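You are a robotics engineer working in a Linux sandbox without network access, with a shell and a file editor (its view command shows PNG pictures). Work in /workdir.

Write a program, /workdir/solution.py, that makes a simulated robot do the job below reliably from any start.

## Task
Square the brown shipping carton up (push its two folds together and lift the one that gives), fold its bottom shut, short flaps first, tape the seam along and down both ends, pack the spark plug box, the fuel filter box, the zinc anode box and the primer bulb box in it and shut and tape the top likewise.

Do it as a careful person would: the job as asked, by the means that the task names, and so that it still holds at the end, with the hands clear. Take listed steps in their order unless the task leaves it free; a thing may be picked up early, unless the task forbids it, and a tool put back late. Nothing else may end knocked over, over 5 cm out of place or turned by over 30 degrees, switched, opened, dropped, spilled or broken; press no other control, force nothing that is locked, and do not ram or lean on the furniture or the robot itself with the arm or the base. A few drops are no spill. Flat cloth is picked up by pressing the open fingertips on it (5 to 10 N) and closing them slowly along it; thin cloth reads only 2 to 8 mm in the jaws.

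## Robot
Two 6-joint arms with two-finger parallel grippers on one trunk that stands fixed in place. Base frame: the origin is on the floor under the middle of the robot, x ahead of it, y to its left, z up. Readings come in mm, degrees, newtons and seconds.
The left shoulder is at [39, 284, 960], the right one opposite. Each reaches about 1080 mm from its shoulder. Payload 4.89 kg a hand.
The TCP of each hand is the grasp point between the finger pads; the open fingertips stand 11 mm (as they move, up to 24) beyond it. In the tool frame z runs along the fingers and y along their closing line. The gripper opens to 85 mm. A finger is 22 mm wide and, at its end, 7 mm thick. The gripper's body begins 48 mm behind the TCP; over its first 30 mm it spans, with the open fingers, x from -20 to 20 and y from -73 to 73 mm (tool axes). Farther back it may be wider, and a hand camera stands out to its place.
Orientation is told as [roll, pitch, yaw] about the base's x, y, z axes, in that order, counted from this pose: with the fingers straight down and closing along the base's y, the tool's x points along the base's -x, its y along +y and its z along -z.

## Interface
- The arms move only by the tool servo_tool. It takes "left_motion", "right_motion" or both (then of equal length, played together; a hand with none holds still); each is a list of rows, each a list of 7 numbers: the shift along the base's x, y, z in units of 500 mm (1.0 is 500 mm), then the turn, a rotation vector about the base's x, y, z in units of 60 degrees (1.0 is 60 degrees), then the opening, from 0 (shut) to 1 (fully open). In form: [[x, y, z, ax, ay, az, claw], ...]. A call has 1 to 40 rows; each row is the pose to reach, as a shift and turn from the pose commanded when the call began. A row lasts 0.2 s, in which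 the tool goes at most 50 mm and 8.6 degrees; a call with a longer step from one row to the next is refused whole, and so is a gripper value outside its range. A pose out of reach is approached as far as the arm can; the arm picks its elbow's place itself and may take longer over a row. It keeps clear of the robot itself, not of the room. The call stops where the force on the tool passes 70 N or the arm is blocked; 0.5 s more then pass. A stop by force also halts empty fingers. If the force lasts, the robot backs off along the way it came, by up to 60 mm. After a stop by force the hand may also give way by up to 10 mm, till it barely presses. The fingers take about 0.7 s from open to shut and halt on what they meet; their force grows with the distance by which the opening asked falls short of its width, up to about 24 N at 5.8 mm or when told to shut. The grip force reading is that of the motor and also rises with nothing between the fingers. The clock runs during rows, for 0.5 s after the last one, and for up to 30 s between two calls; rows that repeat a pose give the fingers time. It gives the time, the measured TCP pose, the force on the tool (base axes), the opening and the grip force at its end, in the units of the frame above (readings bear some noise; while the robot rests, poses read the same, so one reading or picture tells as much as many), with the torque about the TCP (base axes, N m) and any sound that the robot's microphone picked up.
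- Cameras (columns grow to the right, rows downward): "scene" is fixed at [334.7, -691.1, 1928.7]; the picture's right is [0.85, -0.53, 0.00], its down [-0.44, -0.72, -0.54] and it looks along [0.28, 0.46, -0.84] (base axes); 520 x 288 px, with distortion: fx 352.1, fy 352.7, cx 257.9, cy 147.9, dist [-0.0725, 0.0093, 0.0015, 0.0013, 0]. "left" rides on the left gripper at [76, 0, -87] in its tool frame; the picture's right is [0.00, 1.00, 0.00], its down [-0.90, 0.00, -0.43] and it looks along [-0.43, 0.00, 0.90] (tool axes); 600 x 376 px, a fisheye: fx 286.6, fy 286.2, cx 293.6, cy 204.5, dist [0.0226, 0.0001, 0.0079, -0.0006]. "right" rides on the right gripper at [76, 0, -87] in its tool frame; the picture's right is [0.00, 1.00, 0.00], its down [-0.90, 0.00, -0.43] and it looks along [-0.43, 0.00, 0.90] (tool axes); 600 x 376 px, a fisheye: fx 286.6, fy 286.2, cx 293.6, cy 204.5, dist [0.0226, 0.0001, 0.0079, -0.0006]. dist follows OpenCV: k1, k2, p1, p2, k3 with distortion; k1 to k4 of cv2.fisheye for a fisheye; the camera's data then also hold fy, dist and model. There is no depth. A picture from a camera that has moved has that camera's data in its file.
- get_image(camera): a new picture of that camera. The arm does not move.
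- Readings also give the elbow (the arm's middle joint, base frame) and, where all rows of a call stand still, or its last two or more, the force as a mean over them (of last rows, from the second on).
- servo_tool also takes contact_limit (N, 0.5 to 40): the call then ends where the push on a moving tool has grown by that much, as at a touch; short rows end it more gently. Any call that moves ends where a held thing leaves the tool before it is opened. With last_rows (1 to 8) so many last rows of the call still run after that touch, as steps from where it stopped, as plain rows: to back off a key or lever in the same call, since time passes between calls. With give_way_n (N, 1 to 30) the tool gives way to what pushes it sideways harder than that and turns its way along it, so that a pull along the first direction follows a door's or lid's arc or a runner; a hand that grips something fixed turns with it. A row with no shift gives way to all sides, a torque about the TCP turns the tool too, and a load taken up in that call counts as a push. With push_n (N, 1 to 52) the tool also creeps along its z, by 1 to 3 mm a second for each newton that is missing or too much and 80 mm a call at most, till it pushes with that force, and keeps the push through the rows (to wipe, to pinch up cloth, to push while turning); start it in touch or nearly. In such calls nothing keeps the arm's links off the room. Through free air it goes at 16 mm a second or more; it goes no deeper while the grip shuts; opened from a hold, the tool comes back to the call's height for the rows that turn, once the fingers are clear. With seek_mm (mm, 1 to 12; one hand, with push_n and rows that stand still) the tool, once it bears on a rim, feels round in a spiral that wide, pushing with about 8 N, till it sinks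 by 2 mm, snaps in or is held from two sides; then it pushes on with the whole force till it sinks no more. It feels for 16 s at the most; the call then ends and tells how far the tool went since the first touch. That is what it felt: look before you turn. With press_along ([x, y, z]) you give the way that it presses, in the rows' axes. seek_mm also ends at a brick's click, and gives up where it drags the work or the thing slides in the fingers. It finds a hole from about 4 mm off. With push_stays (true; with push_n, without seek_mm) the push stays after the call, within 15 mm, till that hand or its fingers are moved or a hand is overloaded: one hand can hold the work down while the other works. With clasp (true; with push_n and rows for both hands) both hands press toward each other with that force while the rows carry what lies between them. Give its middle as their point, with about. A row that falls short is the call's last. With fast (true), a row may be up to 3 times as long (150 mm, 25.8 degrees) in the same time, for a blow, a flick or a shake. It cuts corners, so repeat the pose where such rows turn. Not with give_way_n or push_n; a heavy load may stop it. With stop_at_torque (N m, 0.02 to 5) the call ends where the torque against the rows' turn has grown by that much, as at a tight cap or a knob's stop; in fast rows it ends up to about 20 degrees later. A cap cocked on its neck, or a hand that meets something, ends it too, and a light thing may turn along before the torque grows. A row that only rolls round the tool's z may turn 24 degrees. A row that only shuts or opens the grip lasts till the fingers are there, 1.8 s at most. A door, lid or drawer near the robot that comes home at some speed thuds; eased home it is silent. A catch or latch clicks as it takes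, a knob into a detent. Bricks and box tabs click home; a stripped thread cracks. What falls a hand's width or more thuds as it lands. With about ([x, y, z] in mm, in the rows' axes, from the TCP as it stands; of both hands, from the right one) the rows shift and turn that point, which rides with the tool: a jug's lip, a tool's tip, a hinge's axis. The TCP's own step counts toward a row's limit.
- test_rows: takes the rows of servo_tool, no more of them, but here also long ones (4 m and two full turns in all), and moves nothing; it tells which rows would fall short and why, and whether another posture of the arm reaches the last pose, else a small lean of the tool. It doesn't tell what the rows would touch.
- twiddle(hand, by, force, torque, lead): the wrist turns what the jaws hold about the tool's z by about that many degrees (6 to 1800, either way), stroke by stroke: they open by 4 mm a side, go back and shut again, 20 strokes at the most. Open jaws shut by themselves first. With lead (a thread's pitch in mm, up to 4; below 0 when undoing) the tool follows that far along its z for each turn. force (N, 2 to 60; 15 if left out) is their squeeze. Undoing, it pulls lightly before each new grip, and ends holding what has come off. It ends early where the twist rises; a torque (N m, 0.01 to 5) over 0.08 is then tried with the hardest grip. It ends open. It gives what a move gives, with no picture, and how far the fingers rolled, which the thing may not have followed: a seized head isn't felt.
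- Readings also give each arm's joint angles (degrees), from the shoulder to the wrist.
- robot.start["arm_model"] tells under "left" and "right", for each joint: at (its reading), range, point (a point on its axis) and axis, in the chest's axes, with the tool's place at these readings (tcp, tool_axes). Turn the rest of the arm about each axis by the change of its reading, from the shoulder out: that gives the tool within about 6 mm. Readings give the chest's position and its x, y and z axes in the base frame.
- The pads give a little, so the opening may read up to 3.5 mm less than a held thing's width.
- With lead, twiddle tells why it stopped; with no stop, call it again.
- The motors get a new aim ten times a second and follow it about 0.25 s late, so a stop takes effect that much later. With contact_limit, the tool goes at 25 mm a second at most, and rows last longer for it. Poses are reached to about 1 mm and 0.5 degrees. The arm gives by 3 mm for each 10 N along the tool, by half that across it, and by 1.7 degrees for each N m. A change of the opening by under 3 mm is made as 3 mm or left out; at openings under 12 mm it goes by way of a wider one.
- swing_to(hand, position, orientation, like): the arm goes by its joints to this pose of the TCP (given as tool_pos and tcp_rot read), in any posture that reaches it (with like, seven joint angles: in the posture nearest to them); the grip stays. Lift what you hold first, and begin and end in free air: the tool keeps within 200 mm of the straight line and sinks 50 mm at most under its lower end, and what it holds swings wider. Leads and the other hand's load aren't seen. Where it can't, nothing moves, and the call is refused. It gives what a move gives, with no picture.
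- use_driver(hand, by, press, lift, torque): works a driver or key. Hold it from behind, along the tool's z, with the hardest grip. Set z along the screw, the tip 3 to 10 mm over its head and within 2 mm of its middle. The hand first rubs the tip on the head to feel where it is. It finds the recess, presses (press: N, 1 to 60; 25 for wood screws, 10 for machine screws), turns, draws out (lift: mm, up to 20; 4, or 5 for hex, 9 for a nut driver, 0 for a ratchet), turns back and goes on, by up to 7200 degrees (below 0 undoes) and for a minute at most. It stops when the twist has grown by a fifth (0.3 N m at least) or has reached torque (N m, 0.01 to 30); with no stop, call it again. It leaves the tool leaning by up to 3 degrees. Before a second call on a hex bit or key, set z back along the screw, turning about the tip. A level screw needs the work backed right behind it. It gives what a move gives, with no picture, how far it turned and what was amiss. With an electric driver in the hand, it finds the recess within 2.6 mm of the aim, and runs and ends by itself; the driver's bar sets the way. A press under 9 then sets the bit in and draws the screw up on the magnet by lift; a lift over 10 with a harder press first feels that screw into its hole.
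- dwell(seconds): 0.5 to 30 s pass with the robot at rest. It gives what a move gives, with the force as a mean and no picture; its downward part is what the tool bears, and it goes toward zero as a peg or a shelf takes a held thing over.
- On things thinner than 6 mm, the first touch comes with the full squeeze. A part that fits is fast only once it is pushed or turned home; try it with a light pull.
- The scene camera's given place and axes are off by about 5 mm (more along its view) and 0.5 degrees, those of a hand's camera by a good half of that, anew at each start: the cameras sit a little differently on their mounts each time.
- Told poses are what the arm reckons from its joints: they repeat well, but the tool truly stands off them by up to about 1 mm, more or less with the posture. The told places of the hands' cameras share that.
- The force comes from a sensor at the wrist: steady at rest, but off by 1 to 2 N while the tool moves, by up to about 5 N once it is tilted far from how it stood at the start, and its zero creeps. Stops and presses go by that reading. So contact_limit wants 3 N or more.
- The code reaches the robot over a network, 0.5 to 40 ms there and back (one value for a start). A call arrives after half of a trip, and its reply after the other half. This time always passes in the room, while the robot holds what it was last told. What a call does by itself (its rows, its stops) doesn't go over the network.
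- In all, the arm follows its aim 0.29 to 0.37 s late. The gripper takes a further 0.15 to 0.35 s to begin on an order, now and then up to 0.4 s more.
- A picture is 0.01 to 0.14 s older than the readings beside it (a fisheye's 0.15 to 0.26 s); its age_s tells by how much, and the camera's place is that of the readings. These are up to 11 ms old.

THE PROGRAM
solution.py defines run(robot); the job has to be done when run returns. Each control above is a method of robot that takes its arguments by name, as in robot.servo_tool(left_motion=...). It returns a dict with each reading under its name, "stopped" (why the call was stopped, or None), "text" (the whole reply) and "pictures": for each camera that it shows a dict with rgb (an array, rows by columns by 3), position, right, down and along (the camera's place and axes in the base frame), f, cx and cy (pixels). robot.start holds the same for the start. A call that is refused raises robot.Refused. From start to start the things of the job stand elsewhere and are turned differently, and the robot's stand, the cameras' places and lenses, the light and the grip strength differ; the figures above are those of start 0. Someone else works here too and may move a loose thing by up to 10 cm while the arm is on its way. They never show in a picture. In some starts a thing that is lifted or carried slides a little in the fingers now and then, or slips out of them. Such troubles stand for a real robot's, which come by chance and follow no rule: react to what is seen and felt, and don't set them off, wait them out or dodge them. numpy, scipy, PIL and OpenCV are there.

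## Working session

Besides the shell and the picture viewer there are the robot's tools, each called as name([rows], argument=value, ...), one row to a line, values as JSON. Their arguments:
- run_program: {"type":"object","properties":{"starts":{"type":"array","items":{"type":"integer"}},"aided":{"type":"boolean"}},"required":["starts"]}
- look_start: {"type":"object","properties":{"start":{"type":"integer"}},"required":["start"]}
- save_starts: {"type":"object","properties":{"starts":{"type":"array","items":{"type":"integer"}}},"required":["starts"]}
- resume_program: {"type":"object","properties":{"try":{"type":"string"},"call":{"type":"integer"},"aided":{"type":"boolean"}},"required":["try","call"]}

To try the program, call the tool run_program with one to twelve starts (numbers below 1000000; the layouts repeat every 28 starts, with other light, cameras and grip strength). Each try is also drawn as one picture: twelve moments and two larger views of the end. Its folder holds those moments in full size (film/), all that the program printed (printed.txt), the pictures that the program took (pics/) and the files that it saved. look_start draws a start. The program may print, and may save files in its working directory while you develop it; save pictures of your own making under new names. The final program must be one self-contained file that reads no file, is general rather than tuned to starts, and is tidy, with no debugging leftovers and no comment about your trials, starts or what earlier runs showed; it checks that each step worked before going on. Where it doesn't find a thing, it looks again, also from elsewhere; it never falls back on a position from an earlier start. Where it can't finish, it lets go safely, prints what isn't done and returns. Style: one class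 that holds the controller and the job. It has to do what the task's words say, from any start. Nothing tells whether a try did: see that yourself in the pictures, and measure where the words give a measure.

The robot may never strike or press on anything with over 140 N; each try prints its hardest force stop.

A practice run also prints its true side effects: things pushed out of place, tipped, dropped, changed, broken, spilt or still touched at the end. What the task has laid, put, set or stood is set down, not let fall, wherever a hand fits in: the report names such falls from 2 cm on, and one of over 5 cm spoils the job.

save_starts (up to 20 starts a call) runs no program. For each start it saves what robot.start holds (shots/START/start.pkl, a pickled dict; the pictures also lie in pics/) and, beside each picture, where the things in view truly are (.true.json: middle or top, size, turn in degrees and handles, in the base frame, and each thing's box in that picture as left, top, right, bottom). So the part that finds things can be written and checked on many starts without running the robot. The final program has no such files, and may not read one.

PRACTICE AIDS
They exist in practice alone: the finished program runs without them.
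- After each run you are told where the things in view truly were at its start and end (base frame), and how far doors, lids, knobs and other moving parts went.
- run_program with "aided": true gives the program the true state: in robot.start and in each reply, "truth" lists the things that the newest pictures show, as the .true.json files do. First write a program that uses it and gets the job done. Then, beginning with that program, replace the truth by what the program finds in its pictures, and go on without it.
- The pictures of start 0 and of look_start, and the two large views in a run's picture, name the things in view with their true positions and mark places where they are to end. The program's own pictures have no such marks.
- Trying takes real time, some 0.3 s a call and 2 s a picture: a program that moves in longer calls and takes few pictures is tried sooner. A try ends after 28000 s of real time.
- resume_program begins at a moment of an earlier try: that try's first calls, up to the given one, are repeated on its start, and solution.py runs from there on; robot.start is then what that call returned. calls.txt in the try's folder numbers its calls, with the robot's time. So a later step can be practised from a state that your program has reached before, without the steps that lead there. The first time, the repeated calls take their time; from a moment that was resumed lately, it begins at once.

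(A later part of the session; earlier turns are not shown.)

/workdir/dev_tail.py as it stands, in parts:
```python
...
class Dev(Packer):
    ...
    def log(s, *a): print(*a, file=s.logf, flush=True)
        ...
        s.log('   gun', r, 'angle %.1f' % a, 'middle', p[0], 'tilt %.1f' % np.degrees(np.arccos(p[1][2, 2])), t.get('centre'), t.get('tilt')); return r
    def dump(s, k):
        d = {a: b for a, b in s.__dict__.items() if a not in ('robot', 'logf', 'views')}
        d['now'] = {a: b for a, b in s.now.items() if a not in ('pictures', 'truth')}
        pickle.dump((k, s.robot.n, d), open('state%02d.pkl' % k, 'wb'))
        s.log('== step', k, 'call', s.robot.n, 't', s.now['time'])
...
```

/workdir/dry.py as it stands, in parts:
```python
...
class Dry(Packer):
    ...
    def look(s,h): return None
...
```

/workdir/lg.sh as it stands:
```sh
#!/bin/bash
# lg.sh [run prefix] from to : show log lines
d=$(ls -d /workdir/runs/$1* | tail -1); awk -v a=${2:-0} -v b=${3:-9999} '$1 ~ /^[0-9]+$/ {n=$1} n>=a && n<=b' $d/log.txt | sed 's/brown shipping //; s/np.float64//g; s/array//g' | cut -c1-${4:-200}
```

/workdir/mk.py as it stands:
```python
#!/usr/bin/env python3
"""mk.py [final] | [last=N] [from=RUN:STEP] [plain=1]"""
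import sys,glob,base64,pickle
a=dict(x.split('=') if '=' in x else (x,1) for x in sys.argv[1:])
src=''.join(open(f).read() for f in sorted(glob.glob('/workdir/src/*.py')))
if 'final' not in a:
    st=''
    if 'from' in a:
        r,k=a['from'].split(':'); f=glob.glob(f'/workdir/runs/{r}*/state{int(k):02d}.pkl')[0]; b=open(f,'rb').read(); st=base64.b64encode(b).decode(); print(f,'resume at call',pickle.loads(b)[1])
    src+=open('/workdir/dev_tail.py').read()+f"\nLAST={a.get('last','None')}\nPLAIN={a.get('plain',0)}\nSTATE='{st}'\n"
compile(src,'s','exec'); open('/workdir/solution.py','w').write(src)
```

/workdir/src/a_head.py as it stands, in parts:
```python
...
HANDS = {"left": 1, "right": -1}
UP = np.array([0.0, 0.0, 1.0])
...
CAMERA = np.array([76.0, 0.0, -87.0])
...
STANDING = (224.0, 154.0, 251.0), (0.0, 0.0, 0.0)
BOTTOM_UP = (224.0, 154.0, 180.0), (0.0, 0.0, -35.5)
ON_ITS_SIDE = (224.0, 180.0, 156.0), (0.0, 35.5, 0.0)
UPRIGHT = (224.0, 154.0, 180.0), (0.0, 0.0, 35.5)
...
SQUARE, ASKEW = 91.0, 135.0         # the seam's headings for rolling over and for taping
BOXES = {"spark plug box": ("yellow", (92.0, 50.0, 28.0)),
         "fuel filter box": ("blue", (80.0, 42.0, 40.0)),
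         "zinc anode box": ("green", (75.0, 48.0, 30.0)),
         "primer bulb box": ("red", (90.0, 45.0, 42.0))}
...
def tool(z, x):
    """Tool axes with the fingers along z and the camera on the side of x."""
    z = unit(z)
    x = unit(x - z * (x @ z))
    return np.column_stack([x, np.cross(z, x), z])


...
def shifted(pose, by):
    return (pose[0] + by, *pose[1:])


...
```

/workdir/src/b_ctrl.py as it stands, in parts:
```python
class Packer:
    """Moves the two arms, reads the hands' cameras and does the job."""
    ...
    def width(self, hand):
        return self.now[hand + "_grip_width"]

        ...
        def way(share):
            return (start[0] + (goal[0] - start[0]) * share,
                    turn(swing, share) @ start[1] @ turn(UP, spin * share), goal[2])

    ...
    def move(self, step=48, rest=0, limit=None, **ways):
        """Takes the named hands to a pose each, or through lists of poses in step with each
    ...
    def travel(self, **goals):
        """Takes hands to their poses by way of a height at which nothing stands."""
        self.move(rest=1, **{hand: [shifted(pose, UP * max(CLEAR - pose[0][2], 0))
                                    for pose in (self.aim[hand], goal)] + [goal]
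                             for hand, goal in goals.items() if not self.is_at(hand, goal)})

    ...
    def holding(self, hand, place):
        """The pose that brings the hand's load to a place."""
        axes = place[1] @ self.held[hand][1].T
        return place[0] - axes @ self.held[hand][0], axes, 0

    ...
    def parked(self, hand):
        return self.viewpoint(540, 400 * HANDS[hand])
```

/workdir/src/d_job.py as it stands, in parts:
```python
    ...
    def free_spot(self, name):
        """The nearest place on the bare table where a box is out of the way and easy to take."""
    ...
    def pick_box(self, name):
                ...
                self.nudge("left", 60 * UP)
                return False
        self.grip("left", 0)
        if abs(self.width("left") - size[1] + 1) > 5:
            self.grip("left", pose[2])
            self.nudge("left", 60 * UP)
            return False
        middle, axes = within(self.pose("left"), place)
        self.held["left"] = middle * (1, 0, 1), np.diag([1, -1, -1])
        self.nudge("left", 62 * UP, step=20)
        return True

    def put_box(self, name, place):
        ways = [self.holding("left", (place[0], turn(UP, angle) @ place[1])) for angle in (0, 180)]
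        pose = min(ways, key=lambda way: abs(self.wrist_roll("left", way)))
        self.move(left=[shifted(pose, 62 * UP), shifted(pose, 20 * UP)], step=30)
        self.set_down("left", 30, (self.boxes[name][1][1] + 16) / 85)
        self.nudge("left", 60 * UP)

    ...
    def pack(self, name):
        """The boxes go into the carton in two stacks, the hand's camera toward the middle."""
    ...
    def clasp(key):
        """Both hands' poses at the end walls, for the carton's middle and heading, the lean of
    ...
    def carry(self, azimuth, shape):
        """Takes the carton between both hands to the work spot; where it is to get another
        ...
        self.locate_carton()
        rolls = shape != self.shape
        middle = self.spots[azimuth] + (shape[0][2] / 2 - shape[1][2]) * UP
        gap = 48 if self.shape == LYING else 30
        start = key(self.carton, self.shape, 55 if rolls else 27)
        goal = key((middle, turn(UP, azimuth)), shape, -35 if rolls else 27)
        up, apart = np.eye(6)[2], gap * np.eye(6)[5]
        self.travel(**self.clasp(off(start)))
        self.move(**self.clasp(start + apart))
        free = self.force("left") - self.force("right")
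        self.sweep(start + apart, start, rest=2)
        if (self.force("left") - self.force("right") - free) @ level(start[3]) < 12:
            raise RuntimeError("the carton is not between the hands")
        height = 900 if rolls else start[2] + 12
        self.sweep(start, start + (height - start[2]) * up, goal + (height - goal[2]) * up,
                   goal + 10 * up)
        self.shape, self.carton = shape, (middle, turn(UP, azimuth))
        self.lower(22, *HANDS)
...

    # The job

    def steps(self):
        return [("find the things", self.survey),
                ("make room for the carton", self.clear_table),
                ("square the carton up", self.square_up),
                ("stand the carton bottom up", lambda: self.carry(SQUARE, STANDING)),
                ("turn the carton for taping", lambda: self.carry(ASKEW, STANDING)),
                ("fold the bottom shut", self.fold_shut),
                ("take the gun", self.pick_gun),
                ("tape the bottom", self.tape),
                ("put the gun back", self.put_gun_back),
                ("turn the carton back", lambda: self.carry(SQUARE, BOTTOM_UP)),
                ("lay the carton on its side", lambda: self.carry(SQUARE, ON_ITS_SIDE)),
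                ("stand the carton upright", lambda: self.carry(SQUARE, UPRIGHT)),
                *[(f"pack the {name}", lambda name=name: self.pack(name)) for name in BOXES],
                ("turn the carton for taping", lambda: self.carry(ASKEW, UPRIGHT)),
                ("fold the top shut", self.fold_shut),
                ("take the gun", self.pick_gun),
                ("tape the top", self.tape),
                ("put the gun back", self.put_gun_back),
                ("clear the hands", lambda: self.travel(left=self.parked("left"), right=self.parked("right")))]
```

```bash
cd /workdir && ./lg.sh 037 0 49 190 | grep -v "^  File\|^    " | cut -c1-190; ./lg.sh 037 0 49 | grep "box ((" | tail -12
```

```text
== step 0 call 0 t 0.0
-- find the things
1 t3 survey:565>travel:399 L 697,130,1184 F 0.9,0.4,-0.6 g85 R 697,-420,1185 F -0.4,-0.3,-0.3 g85 | 775,-45,742 -90.0 0 W2 B0,-,0,0 T0,-,0,0  
2 PIC ['left'] go:1151>survey:566
3 PIC ['right'] survey:567>search:557
   flat (([ 778.1, -118.2,  745. ]), (90.3)) 775,-45,742 -90.0 0 W2 B0,-,0,0 T0,-,0,0
== step 1 call 3 t 2.7
-- make room for the carton
4 t8 pick_box:678>travel:399 L 658,306,880 F 0.4,0.2,0.1 g66 R 697,-420,1185 F -1.1,0.4,0.0 g85 | 775,-45,742 -90.0 0 W2 B0,-,0,0 T0,-,0,0  
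5 PIC ['left'] clear_table:625>pick_box:679
6 t9 clear_table:625>pick_box:685 L 655,308,813 F 0.2,-0.1,0.4 g66 R 697,-420,1185 F -0.6,0.0,-0.1 g85 | 775,-45,742 -90.0 0 W2 B0,-,0,0 T0,-,0,0  
7 t12 clear_table:625>pick_box:686 L 655,308,767 F 0.5,0.1,0.1 g66 R 697,-420,1185 F -0.6,0.2,-0.4 g85 | 775,-45,742 -90.0 0 W2 B0,-,0,0 T0,-,0,0  
8 t14 pick_box:691>grip:380 L 655,308,768 F 0.6,-0.1,-0.1 g50 R 697,-420,1185 F -0.4,0.2,-0.2 g85 | 775,-45,742 -90.0 0 W2 B0,-,0,0 T0,-,0,0  
9 t15 clear_table:625>pick_box:698 L 655,308,829 F 0.3,0.1,-1.5 g50 R 697,-420,1184 F -0.7,0.1,-0.2 g85 | 775,-45,742 -90.0 0 W2 B0,-,0,0 T0,-,0,0  
10 t19 clear_table:626>put_box:704 L 637,301,788 F 0.0,0.2,-0.9 g50 R 697,-420,1185 F -0.3,-0.1,-0.2 g85 | 775,-45,742 -90.0 0 W2 B0,-,0,0 T0,-,0,0  
11 t22 set_down:709>lower:384 L 638,301,768 F -0.1,0.1,0.6 g50 R 697,-420,1185 F -0.3,0.4,-0.6 g85 | 775,-45,742 -90.0 0 W2 B0,-,0,0 T0,-,0,0  STOP stopped in row 10 (left hand): the force o
12 t23 set_down:712>grip:380 L 637,301,768 F 0.4,0.0,-0.1 g66 R 697,-420,1185 F -0.3,0.4,-0.2 g85 | 775,-45,742 -90.0 0 W2 B0,-,0,0 T0,-,0,0  
13 t24 clear_table:626>put_box:706 L 637,301,828 F 0.4,0.2,-0.4 g66 R 697,-420,1185 F -0.2,0.0,-0.6 g85 | 775,-45,742 -90.0 0 W2 B0,-,0,0 T0,-,0,0  
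14 t27 search:556>travel:399 L 697,129,1184 F 0.4,0.9,-0.7 g85 R 697,-420,1185 F -0.5,-0.2,-0.6 g85 | 775,-45,742 -90.0 0 W2 B0,-,0,0 T0,-,0,0  
15 PIC ['left'] find_boxes:613>search:557
16 t33 pick_box:678>travel:399 L 654,138,880 F 0.1,-0.3,0.2 g61 R 697,-420,1185 F -0.6,0.5,-0.7 g85 | 775,-45,742 -90.0 0 W2 B0,-,0,0 T0,-,0,0  
17 PIC ['left'] clear_table:625>pick_box:679
18 t35 clear_table:625>pick_box:685 L 651,139,827 F 0.4,0.1,0.0 g61 R 697,-420,1185 F -1.0,0.5,-0.3 g85 | 775,-45,742 -90.0 0 W2 B0,-,0,0 T0,-,0,0  
19 t38 clear_table:625>pick_box:686 L 650,139,776 F 0.1,0.1,0.2 g61 R 697,-420,1185 F -0.8,0.6,-0.5 g85 | 775,-45,742 -90.0 0 W2 B0,-,0,0 T0,-,0,0  
20 t40 pick_box:691>grip:380 L 650,139,777 F 0.1,0.0,0.3 g44 R 697,-420,1185 F -0.6,0.3,-0.4 g85 | 775,-45,742 -90.0 0 W2 B0,-,0,0 T0,-,0,0  
21 t42 clear_table:625>pick_box:698 L 650,139,839 F 0.2,-0.3,-1.3 g44 R 697,-420,1185 F -0.6,0.3,-0.4 g85 | 775,-45,742 -90.0 0 W2 B0,-,0,0 T0,-,0,0  
22 t47 clear_table:626>put_box:704 L 773,345,797 F 0.3,-0.1,-0.6 g44 R 697,-420,1185 F -0.5,0.4,0.0 g85 | 775,-45,742 -90.0 0 W2 B0,-,0,0 T0,-,0,0  
23 t49 set_down:709>lower:384 L 774,345,777 F 0.1,0.1,0.4 g44 R 697,-420,1185 F -0.2,0.2,-0.2 g85 | 775,-45,742 -90.0 0 W2 B0,-,0,0 T0,-,0,0  STOP stopped in row 10 (left hand): the force on
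24 t51 set_down:712>grip:380 L 774,345,777 F 0.1,0.2,0.1 g61 R 697,-420,1185 F -0.5,0.2,-0.2 g85 | 775,-45,742 -90.0 0 W2 B0,-,0,0 T0,-,0,0  
25 t52 clear_table:626>put_box:706 L 773,345,837 F 0.2,-0.1,-0.4 g61 R 697,-420,1185 F -0.1,0.4,0.0 g85 | 775,-45,742 -90.0 0 W2 B0,-,0,0 T0,-,0,0  
26 t55 search:556>travel:399 L 697,130,1184 F 0.7,0.7,-0.6 g85 R 697,-421,1185 F 0.2,-0.1,-0.1 g85 | 775,-45,742 -90.0 0 W2 B0,-,0,0 T0,-,0,0  
27 PIC ['left'] find_boxes:613>search:557
28 t60 pick_box:678>travel:399 L 783,242,880 F -0.1,-0.1,0.1 g58 R 697,-420,1185 F -0.2,0.0,-0.7 g85 | 775,-45,742 -90.0 0 W2 B0,-,0,0 T0,-,0,0  
29 PIC ['left'] clear_table:625>pick_box:679
30 t61 clear_table:625>pick_box:685 L 780,243,825 F 0.2,0.3,0.0 g58 R 697,-420,1185 F -0.6,0.1,0.3 g85 | 775,-45,742 -90.0 0 W2 B0,-,0,0 T0,-,0,0  
31 t64 clear_table:625>pick_box:686 L 780,243,776 F 0.1,0.1,0.5 g58 R 697,-420,1185 F -0.4,0.3,0.1 g85 | 775,-45,742 -90.0 0 W2 B0,-,0,0 T0,-,0,0  
32 t66 pick_box:691>grip:380 L 780,243,776 F 0.1,0.2,2.7 g42 R 697,-420,1185 F -0.9,0.3,0.0 g85 | 775,-45,742 -90.0 0 W2 B0,-,0,0 T0,-,0,0  
33 t68 clear_table:625>pick_box:698 L 780,243,837 F 0.3,-0.1,-1.6 g42 R 697,-420,1185 F -0.5,0.5,0.1 g85 | 775,-45,742 -90.0 0 W2 B0,-,0,0 T0,-,0,0  
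34 t69 clear_table:626>put_box:704 L 829,237,795 F 0.0,-0.2,-0.1 g42 R 697,-420,1185 F -0.3,0.0,0.2 g85 | 775,-45,742 -90.0 0 W2 B0,-,0,0 T0,-,0,0  
35 t72 set_down:709>lower:384 L 830,238,776 F 0.3,-0.1,0.8 g42 R 697,-420,1185 F -0.4,0.4,0.1 g85 | 775,-45,742 -90.0 0 W2 B0,-,0,0 T0,-,0,0  STOP stopped in row 10 (left hand): the force on
36 t74 set_down:712>grip:380 L 830,238,776 F 0.1,-0.1,0.3 g58 R 697,-420,1185 F -0.5,0.2,-0.2 g85 | 775,-45,742 -90.0 0 W2 B0,-,0,0 T0,-,0,0  
37 t74 clear_table:626>put_box:706 L 829,237,835 F 0.3,-0.1,-0.4 g58 R 697,-420,1185 F -0.3,0.4,-0.3 g85 | 775,-45,742 -90.0 0 W2 B0,-,0,0 T0,-,0,0  
38 t79 search:556>travel:399 L 698,130,1184 F 0.9,0.8,-0.5 g85 R 697,-420,1185 F -0.3,0.3,-0.5 g85 | 775,-45,742 -90.0 0 W2 B0,-,0,0 T0,-,0,0  
39 PIC ['left'] find_boxes:613>search:557
40 t84 drag:641>travel:399 L 942,149,855 F 1.0,0.6,-0.5 g0 R 697,-420,1185 F -0.5,0.1,-0.7 g85 | 775,-45,742 -90.0 0 W2 B0,-,0,0 T0,-,0,0  
41 t87 pick_box:673>drag:643 L 943,149,798 F 0.6,0.7,-0.5 g0 R 697,-420,1185 F -0.3,0.4,-0.4 g85 | 775,-45,742 -90.0 0 W2 B0,-,0,0 T0,-,0,0  
42 t88 drag:645>press:393 L 943,149,796 F 0.7,0.7,-0.3 g0 R 697,-420,1185 F -0.5,0.5,-0.4 g85 | 775,-45,742 -90.0 0 W2 B0,-,0,0 T0,-,0,0  
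43 t89 drag:645>press:393 L 943,149,794 F 0.6,1.0,-0.5 g0 R 697,-420,1185 F -0.4,-0.1,-0.4 g85 | 775,-45,742 -90.0 0 W2 B0,-,0,0 T0,-,0,0  
44 t90 drag:645>press:393 L 943,149,792 F 0.8,0.9,-0.7 g0 R 697,-420,1185 F -0.6,0.2,-0.5 g85 | 775,-45,742 -90.0 0 W2 B0,-,0,0 T0,-,0,0  
45 t91 drag:645>press:393 L 943,149,790 F 0.9,0.6,-0.4 g0 R 697,-420,1185 F -0.5,0.1,-0.4 g85 | 775,-45,742 -90.0 0 W2 B0,-,0,0 T0,-,0,0  
46 t92 drag:645>press:393 L 943,149,788 F 0.9,0.4,-0.7 g0 R 697,-420,1185 F -0.7,0.1,-0.4 g85 | 775,-45,742 -90.0 0 W2 B0,-,0,0 T0,-,0,0  
47 t94 drag:645>press:393 L 943,149,786 F 0.9,0.6,-0.4 g0 R 697,-420,1185 F -0.4,0.2,-0.5 g85 | 775,-45,742 -90.0 0 W2 B0,-,0,0 T0,-,0,0  
48 t94 drag:645>press:393 L 943,149,784 F 0.8,0.3,-0.6 g0 R 697,-420,1185 F -0.5,0.3,-0.3 g85 | 775,-45,742 -90.0 0 W2 B0,-,0,0 T0,-,0,0  
49 t96 drag:645>press:393 L 943,149,782 F 0.9,0.8,-0.3 g0 R 697,-420,1185 F -0.3,0.2,-0.4 g85 | 775,-45,742 -90.0 0 W2 B0,-,0,0 T0,-,0,0  
Traceback (most recent call last):
RuntimeError: there is nothing firm under the fingers

    zinc anode box (([949.1, 147.9, 755. ]), (144.9), (75.0, 48.0, 30.0)) [946.0, 152.0, 755.0] -36.0
    primer bulb box (([645.1, 132. , 761. ]), (31.2), (90.0, 45.0, 42.0)) [643.0, 135.0, 761.0] 31.0
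    primer bulb box (([640.9, 133.6, 761. ]), (30.6), (90.0, 45.0, 42.0)) [643.0, 135.0, 761.0] 31.0
    spark plug box (([650.3, 297.1, 754. ]), (-0.3), (92.0, 50.0, 28.0)) [648.0, 300.0, 754.0] 180.0
    fuel filter box (([784.8, 229.5, 760. ]), (97.5), (80.0, 42.0, 40.0)) [782.0, 233.0, 760.0] -82.0
    zinc anode box (([948.8, 147.7, 755. ]), (144.0), (75.0, 48.0, 30.0)) [946.0, 152.0, 755.0] -36.0
    primer bulb box (([784.1, 340.7, 761. ]), (0.8), (90.0, 45.0, 42.0)) [782.0, 345.0, 761.0] -180.0
    fuel filter box (([782.1, 230.7, 760. ]), (97.4), (80.0, 42.0, 40.0)) [782.0, 233.0, 760.0] -82.0
    spark plug box (([649.9, 297.2, 754. ]), (179.6), (92.0, 50.0, 28.0)) [648.0, 300.0, 754.0] 180.0
    fuel filter box (([831.3, 223.8, 760. ]), (90.2), (80.0, 42.0, 40.0)) [829.0, 227.0, 760.0] -90.0
    zinc anode box (([948.2, 147.8, 755. ]), (144.4), (75.0, 48.0, 30.0)) [946.0, 152.0, 755.0] -36.0
    primer bulb box (([783.8, 340.7, 761. ]), (1.0), (90.0, 45.0, 42.0)) [782.0, 345.0, 761.0] -180.0
```

```bash
cd /workdir && python3 - <<'E'
p='src/d_job.py'; s=open(p).read()
s=s.replace('''        self.move(**self.clasp(start + apart))
''','''        if self.move(limit=6, **self.clasp(start + apart)):
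            raise RuntimeError("the hands don't get down beside the carton")
''')
a=s.index("    # The job")
s=s[:a]+'''    # The job

    def let_go(self, *hands):
        """Sets down what the hands hold, and takes them out of the way."""
        for hand in hands:
            point, axes, opening = self.aim[hand]
            self.move(rest=3, **{hand: (point, axes, opening if hand in self.held else max(opening, 0.2))})
            if self.width(hand) < 10:
                self.held.pop(hand, None)
        self.move(step=10, **{hand: shifted(self.aim[hand], -30 * self.aim[hand][1][:, 2])
                              for hand in hands})
        if "right" in self.held:
            self.put_gun_back()
        if "left" in self.held:
            place = self.free_spot(self.in_hand)
            self.travel(left=shifted(self.holding("left", place), 140 * UP))
            self.put_box(self.in_hand, place)
        self.travel(**{hand: self.parked(hand) for hand in hands})

    def steps(self):
        return [("find the things", self.survey),
                ("make room for the carton", self.clear_table),
                ("square the carton up", self.square_up),
                ("stand the carton bottom up", lambda: self.carry(SQUARE, STANDING)),
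                ("turn the carton for taping", lambda: self.carry(ASKEW, STANDING)),
                ("fold the bottom shut", self.fold_shut),
                ("take the gun", self.pick_gun),
                ("tape the bottom", self.tape),
                ("put the gun back", self.put_gun_back),
                ("turn the carton back", lambda: self.carry(SQUARE, BOTTOM_UP)),
                ("lay the carton on its side", lambda: self.carry(SQUARE, ON_ITS_SIDE)),
                ("stand the carton upright", lambda: self.carry(SQUARE, UPRIGHT)),
                *[(f"pack the {name}", lambda name=name: self.pack(name)) for name in BOXES],
                ("turn the carton for taping", lambda: self.carry(ASKEW, UPRIGHT)),
                ("fold the top shut", self.fold_shut),
                ("take the gun", self.pick_gun),
                ("tape the top", self.tape),
                ("put the gun back", self.put_gun_back),
                ("clear the hands", lambda: self.travel(left=self.parked("left"), right=self.parked("right")))]

    def attempt(self, name, step):
        try:
            step()
        except (RuntimeError, self.robot.Refused) as trouble:
            print(f"Could not {name}: {trouble}")
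            return False
        return True

    def work(self):
        steps = self.steps()
        for done, (name, step) in enumerate(steps):
            for _ in range(3):
                if self.attempt(name, step):
                    break
                hands = ("right",) if "gun" in name else HANDS
                self.attempt("let go", lambda: self.let_go(*hands))
            else:
                print("Not done:", ", ".join(name for name, _ in steps[done:]))
                return
'''
s=s.replace('''        self.held["left"] = middle * (1, 0, 1), np.diag([1, -1, -1])
''','''        self.held["left"], self.in_hand = (middle * (1, 0, 1), np.diag([1, -1, -1])), name
''')
open(p,'w').write(s)
p='dev_tail.py'; s=open(p).read()
s=s.replace('''    def dump(s, k):''','''    def attempt(s, name, step):
        def logged():
            try: step()
            except Exception as e: s.log('!! call', s.robot.n, name, repr(e)[:200]); raise
        return Packer.attempt(s, name, logged)
    def put_gun_back(s):
        Packer.put_gun_back(s)
        ways = {}
        for hand, side in HANDS.items():
            out = side * s.carton[1][:, 0]
            axes = tool(-UP, out)
            ways[hand] = (s.carton[0] + out * 230 + 260 * UP - axes @ CAMERA, axes, 1)
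        for h in HANDS:
            s.travel(**{h: ways[h]}); s.look(h); s.travel(**{h: s.parked(h)})
    def dump(s, k):''')
open(p,'w').write(s)
E
sed -n 1,60p dry.py; cat t13.py; ./mk.py from=037:1
```

```text
"""kinematic dry run of the program's steps"""
import glob,pickle,numpy as np,collections,traceback,sys
src=''.join(open(f).read() for f in sorted(glob.glob('/workdir/src/*.py'))).replace('raise RuntimeError(','str(')
exec(compile(src,'prog','exec'))
np.set_printoptions(precision=1,suppress=True,linewidth=200)
V=vec
ST=pickle.load(open('/workdir/shots/20/start.pkl','rb'))
def geom(h,p,Q):
    s=HANDS[h]; foot=V(60,420*s,960); z=Q[:,2]; w3=p-242*z; r=w3-foot
    n=level(heading(r)+90+s*np.degrees(np.arcsin(min(1,134/np.hypot(*r[:2]))))); f=np.cross(n,UP)
    c=np.cross(z,n); d=unit(c); w2=w3-100*d; a,b=(w2-foot)@f,(w2-foot)[2]; D=np.hypot(a,b)
    ang=np.arctan2(b,a)+np.arccos(np.clip((D*D+425**2-392**2)/(2*425*D),-1,1))
    m=s*n; el=foot+425*(f*np.cos(ang)+UP*np.sin(ang))-7*m; w1=w2+127*m; j2=foot-138*m; eu=el-131*m
    caps={'sh':(foot,j2-20*m,60),'up':(j2,eu,52),'el':(eu-20*m,el,58),'fo':(el,w1,40),'w1':(w1+10*m,w2,42),'w2':(w2-20*d,w3,42),'w3':(w3-20*z,p-90*z,42),
      'cam':(p+Q@(40,0,-95),p+Q@(76,0,-95),28),'fin':(p-60*z,p-10*z,20)}
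    roll=heading(n@Q[:,1::-1])
    return caps,817-D,roll,np.degrees(np.arcsin(min(1,np.linalg.norm(c))))
t=np.linspace(0,1,10)[:,None]
def pts(c): return np.vstack([a+t*(b-a) for a,b,r in c.values()]),np.repeat([r for a,b,r in c.values()],10),np.repeat(list(c),10)
def clear(L,R):
    (a,ra,na),(b,rb,nb)=pts(L),pts(R); D=np.linalg.norm(a[:,None]-b[None],axis=2)-ra[:,None]-rb[None]
    i,j=np.unravel_index(D.argmin(),D.shape); return round(D[i,j]),str(na[i]),str(nb[j])
class Dry(Packer):
    def __init__(s):
        class R: start=ST
        Packer.__init__(s,R); s.reset(); s.edge=600
    def reset(s): s.worst=(999,); s.slack={h:(999,) for h in HANDS}; s.wr=(0,); s.sing=(90,); s.minx=(999,)
    def pose(s,h): return s.aim[h][:2] if hasattr(s,'aim') else Packer.pose(s,h)
    def send(s,rows,limit):
        f=sys._getframe()
        while f.f_code.co_filename!='prog' or f.f_code.co_name in('move','nudge','send',"roll","roll_on","sweep",'travel','lower','grip'): 
            f=f.f_back
            if f is None: break
        where=f'{f.f_code.co_name[:5]}:{f.f_lineno}' if f else ''
        for k,row in enumerate(rows):
            s.aim.update(row)
            if k%2==0 or k==len(rows)-1:
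                g={h:geom(h,*s.aim[h][:2]) for h in HANDS}
                for h in HANDS:
                    s.slack[h]=min(s.slack[h],(round(g[h][1]),where)); s.wr=max(s.wr,(round(abs(g[h][2])),h[0],where)); s.sing=min(s.sing,(round(g[h][3]),h[0],where))
                    s.minx=min(s.minx,(round(min(g[h][0][k][1][0] for k in('fo','w1','w2'))),h[0],where))
                s.worst=min(s.worst,(*clear(g['left'][0],g['right'][0]),where))
    def press(s,*a): pass
    def lower(s,depth,*hands,**k): s.move(**{h:shifted(s.aim[h],-depth/2*UP) for h in hands}); return True
    def look(s,h): return None
    def find_carton(s,v): return s.carton
    def find_gun(s,v): return s.gun
    def find_flat_carton(s,v): return s.flat
    def find_box(s,v,n): return s.boxes[n]
    def check_gun(s): return 0
    def roll_on(s,*a): s.roll(*a)
    def hub_in_hand(s): return 0
    def report(s):
        j=lambda x:' '.join(map(str,x))
        r=f"clr {j(s.worst):26s} L {j(s.slack['left']):15s} R {j(s.slack['right']):15s} roll {j(s.wr):17s} sing {j(s.sing):16s} minx {j(s.minx)}"; s.reset(); return r
from dry import *
import dry,sys
for a in sys.argv[1:]:
    edge,gy=map(float,a.split(',')); az=ASKEW
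    s=Dry(); s.edge=edge; s.gun=(V(edge+230,gy,769),turn(UP,10)); s.choose_spots(); s.shape=LYING; s.carton=(s.flat_spot[0]+(0,50,73.5),turn(UP,91))
    s.boxes={n:((V(700,300,760),turn(UP,0)),BOXES[n][1]) for n in BOXES}
    def pick(n): s.held['left']=(V(-12,0,5),np.diag([1,-1,-1])); s.travel(left=(V(700,300,840),tool(-UP,level(180)),0)); return True
    s.pick_box=pick
    s.travel(left=s.parked('left'),right=s.parked('right')); s.reset(); print(a,s.spots)
    for k,(n,f) in enumerate(s.steps()):
        if k<3: continue
        f(); r=s.report()
        if k in (3,4,5,7,9,11,12,13,16,17,19): print('  %2d %-6s'%(k,n[:6]),r[:112])
/workdir/runs/037_start20/state01.pkl resume at call 3
```

```bash
cd /workdir && ./mk.py
```

```text
(no output)
```

run_program(starts=[20], aided=true)

```text
start 20: the program ran to its end; ended at 888 s after 385 calls; force stops 0; side effects: none; picture: runs/038_start20/film.png
truly, at the start (base frame, mm): brown shipping carton middle [775.0, -45.0, 742.0], turned -90.0 degrees; spark plug box middle [653.0, 298.0, 754.0], turned 78.0 degrees; brown shipping carton inside top [730.0, -45.0, 818.0], turned -90.0 degrees; fuel filter box middle [782.0, 233.0, 760.0], turned -82.0 degrees; zinc anode box middle [946.0, 152.0, 755.0], turned -36.0 degrees; primer bulb box middle [643.0, 135.0, 761.0], turned 31.0 degrees; brown shipping carton back bottom flap middle [686.0, -195.0, 751.0], turned to 0.0 degrees (shut 90.0, open 0.0); brown shipping carton back wall middle [775.0, -195.0, 751.0], turned to 178.0 degrees (shut 90.0, open 0.0); brown shipping carton front bottom flap middle [686.0, -45.0, 742.0], turned to 0.0 degrees (shut 90.0, open 0.0); brown shipping carton left bottom flap middle [690.0, -10.0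, 748.0], turned to 0.0 degrees (shut 90.0, open 0.0); brown shipping carton back top flap middle [864.0, -195.0, 751.0], turned to 0.0 degrees (shut 90.0, open 0.0); brown shipping carton left wall middle [775.0, -10.0, 748.0], turned to 2.0 degrees (shut 90.0, open 0.0); red tape gun middle [794.0, -456.0, 769.0], turned 10.0 degrees; brown shipping carton front top flap middle [864.0, -45.0, 742.0], turned to 0.0 degrees (shut 90.0, open 0.0); brown shipping carton left top flap middle [860.0, -10.0, 748.0], turned to 0.0 degrees (shut 90.0, open 0.0)
truly, at the end (base frame, mm): brown shipping carton middle [781.0, -58.0, 792.0], turned -44.0 degrees; brown shipping carton back top flap middle [701.0, -142.0, 843.0], turned to 90.0 degrees (shut 90.0, open 0.0); brown shipping carton right top flap middle [781.0, -164.0, 839.0], turned to 89.8 degrees (shut 90.0, open 0.0)
truly, parts that move: brown shipping carton back bottom flap turns from 90 (shut) to 0 (open) degrees: 0 at the start, -0.1 to 90.3 on the way, 90 at the end; brown shipping carton back wall turns from 90 (shut) to 0 (open) degrees: 178 at the start, 45 to 178 on the way, 90.2 at the end; brown shipping carton front bottom flap turns from 90 (shut) to 0 (open) degrees: 0 at the start, 0 to 90.3 on the way, 90 at the end; brown shipping carton left bottom flap turns from 90 (shut) to 0 (open) degrees: 0 at the start, 0 to 92.8 on the way, 89.7 at the end; brown shipping carton back top flap turns from 90 (shut) to 0 (open) degrees: 0 at the start, -1.6 to 90.3 on the way, 90 at the end; brown shipping carton left wall turns from 90 (shut) to 0 (open) degrees: 2 at the start, 2 to 135 on the way, 89.8 at the end; brown shipping carton front top flap turns from 90 (shut) to 0 (open) degrees: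 0 at the start, -0.1 to 90.3 on the way, 90.1 at the end; brown shipping carton left top flap turns from 90 (shut) to 0 (open) degrees: 0 at the start, 0 to 90 on the way, 89.8 at the end
calls 385 t 887.9 781,-58,792 -44.0 90 W90 B90,90,90,90 T90,90,90,90
```

View /workdir/runs/038_start20/film.png

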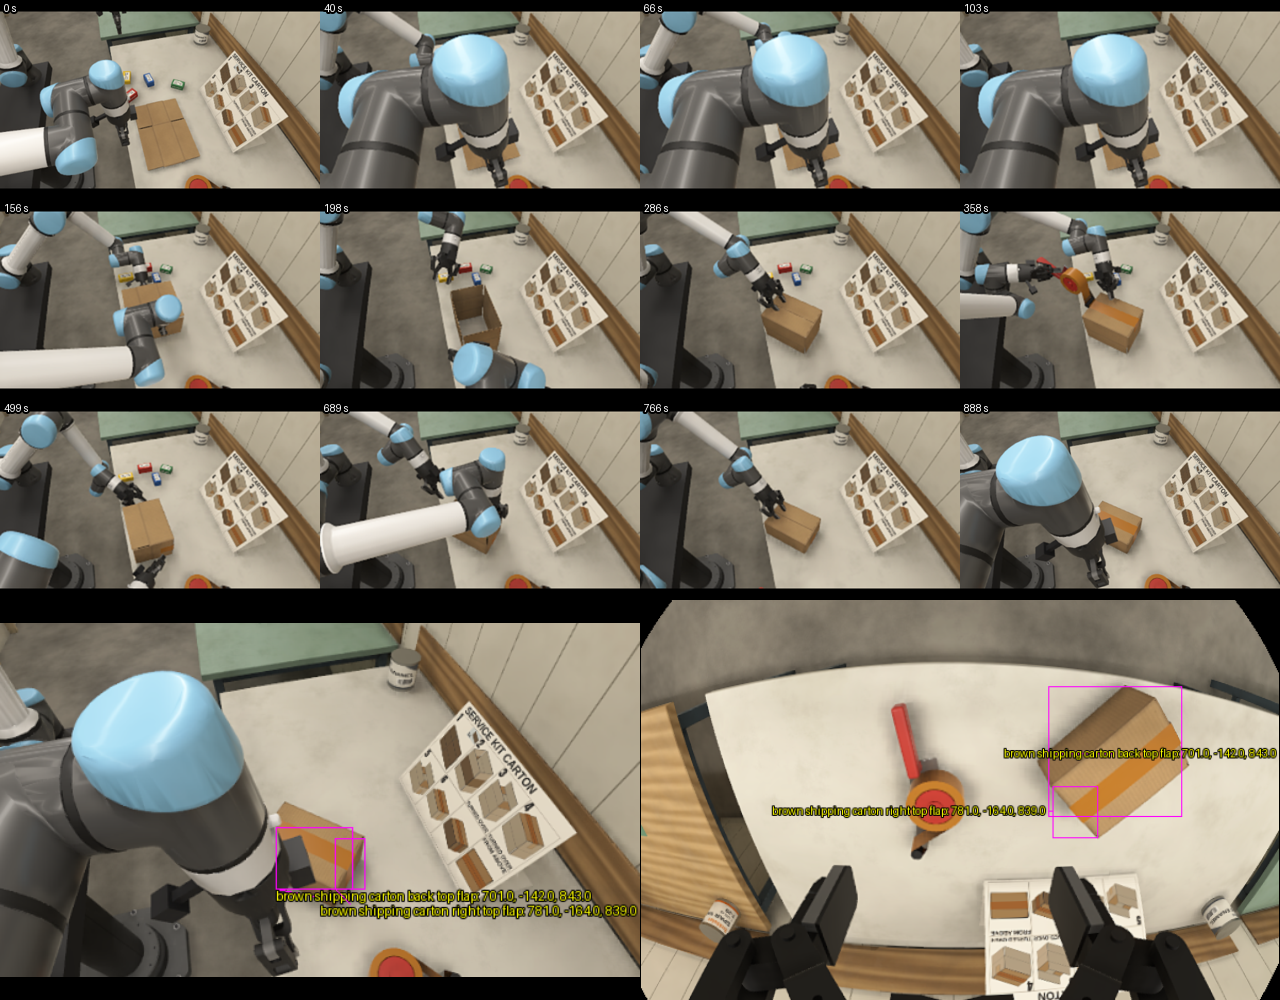

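```bash
cd /workdir; cat runs/038_start20/printed.txt; grep -n "^==\|^!!\|gun True\|gun False" runs/038_start20/log.txt | cut -c1-150; ls runs/038_start20/pics | tr '\n' ' '
```

```text
calls 385 t 887.9 781,-58,792 -44.0 90 W90 B90,90,90,90 T90,90,90,90
1:== step 0 call 0 t 0.0
7:== step 1 call 3 t 2.7
77:== step 2 call 48 t 100.3
113:== step 3 call 79 t 172.2
125:== step 4 call 87 t 201.6
138:== step 5 call 96 t 230.9
169:== step 6 call 123 t 279.4
178:== step 7 call 130 t 296.0
187:   gun True angle 0.4 middle [ 887.5 -281.4 1050.5] tilt 89.7 [887.0, -280.0, 1049.0] 90
196:   gun True angle 0.8 middle [ 865.4 -259.6 1047.5] tilt 89.8 [866.0, -258.0, 1046.0] 90
199:   gun True angle 0.7 middle [ 830.4 -224.1 1055.8] tilt 90.1 [830.0, -223.0, 1054.0] 90
202:   gun True angle 0.7 middle [ 789.5 -183.7 1065.9] tilt 90.2 [790.0, -182.0, 1064.0] 91
233:== step 8 call 179 t 390.8
248:== step 9 call 192 t 428.7
262:== step 10 call 202 t 458.3
274:== step 11 call 210 t 486.3
286:== step 12 call 218 t 514.8
303:== step 13 call 231 t 546.5
322:== step 14 call 246 t 585.1
341:== step 15 call 261 t 620.1
360:== step 16 call 276 t 654.5
374:== step 17 call 286 t 685.3
408:== step 18 call 316 t 735.2
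417:== step 19 call 323 t 753.0
426:   gun True angle 0.1 middle [ 885.1 -279.2  979.3] tilt 90.0 [885.0, -277.0, 978.0] 90
438:   gun True angle 0.5 middle [ 865.8 -260.9  972.6] tilt 89.8 [866.0, -259.0, 971.0] 90
441:   gun True angle 0.5 middle [ 829.7 -223.9  981.2] tilt 89.9 [830.0, -222.0, 980.0] 90
444:   gun True angle 0.5 middle [ 789.5 -182.8  991.6] tilt 90.2 [790.0, -181.0, 990.0] 90
473:== step 20 call 373 t 849.0
487:== step 21 call 385 t 887.9
489:== step 99 call 385 t 887.9
000_left.json 000_left.png 000_right.json 000_right.png 000_scene.json 000_scene.png 002_left.json 002_left.png 003_right.json 003_right.png 006_left.json 006_left.png 019_left.json 019_left.png 022_left.json 022_left.png 035_left.json 035_left.png 038_left.json 038_left.png 051_left.json 051_left.png 063_left.json 063_left.png 067_right.json 067_right.png 082_right.json 082_right.png 102_right.json 102_right.png 113_right.json 113_right.png 124_right.json 124_right.png 154_right.json 154_right.png 157_right.json 157_right.png 170_left.json 170_left.png 179_left.json 179_left.png 181_left.json 181_left.png 183_left.json 183_left.png 225_left.json 225_left.png 230_right.json 230_right.png 233_right.json 233_right.png 242_right.json 242_right.png 251_right.json 251_right.png 260_right.json 260_right.png 263_left.json 263_left.png 276_right.json 276_right.png 280_left.json 280_left.png 293_right.json 293_right.png 296_left.json 296_left.png 309_right.json 309_right.png 312_left.json 312_left.png 325_right.json 325_right.png 333_right.json 333_right.png 365_right.json 365_right.png 367_right.json 367_right.png 380_left.json 380_left.png 391_left.json 391_left.png 393_left.json 393_left.png 395_left.json 395_left.png 432_left.json 432_left.png 436_right.json 436_right.png 
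```

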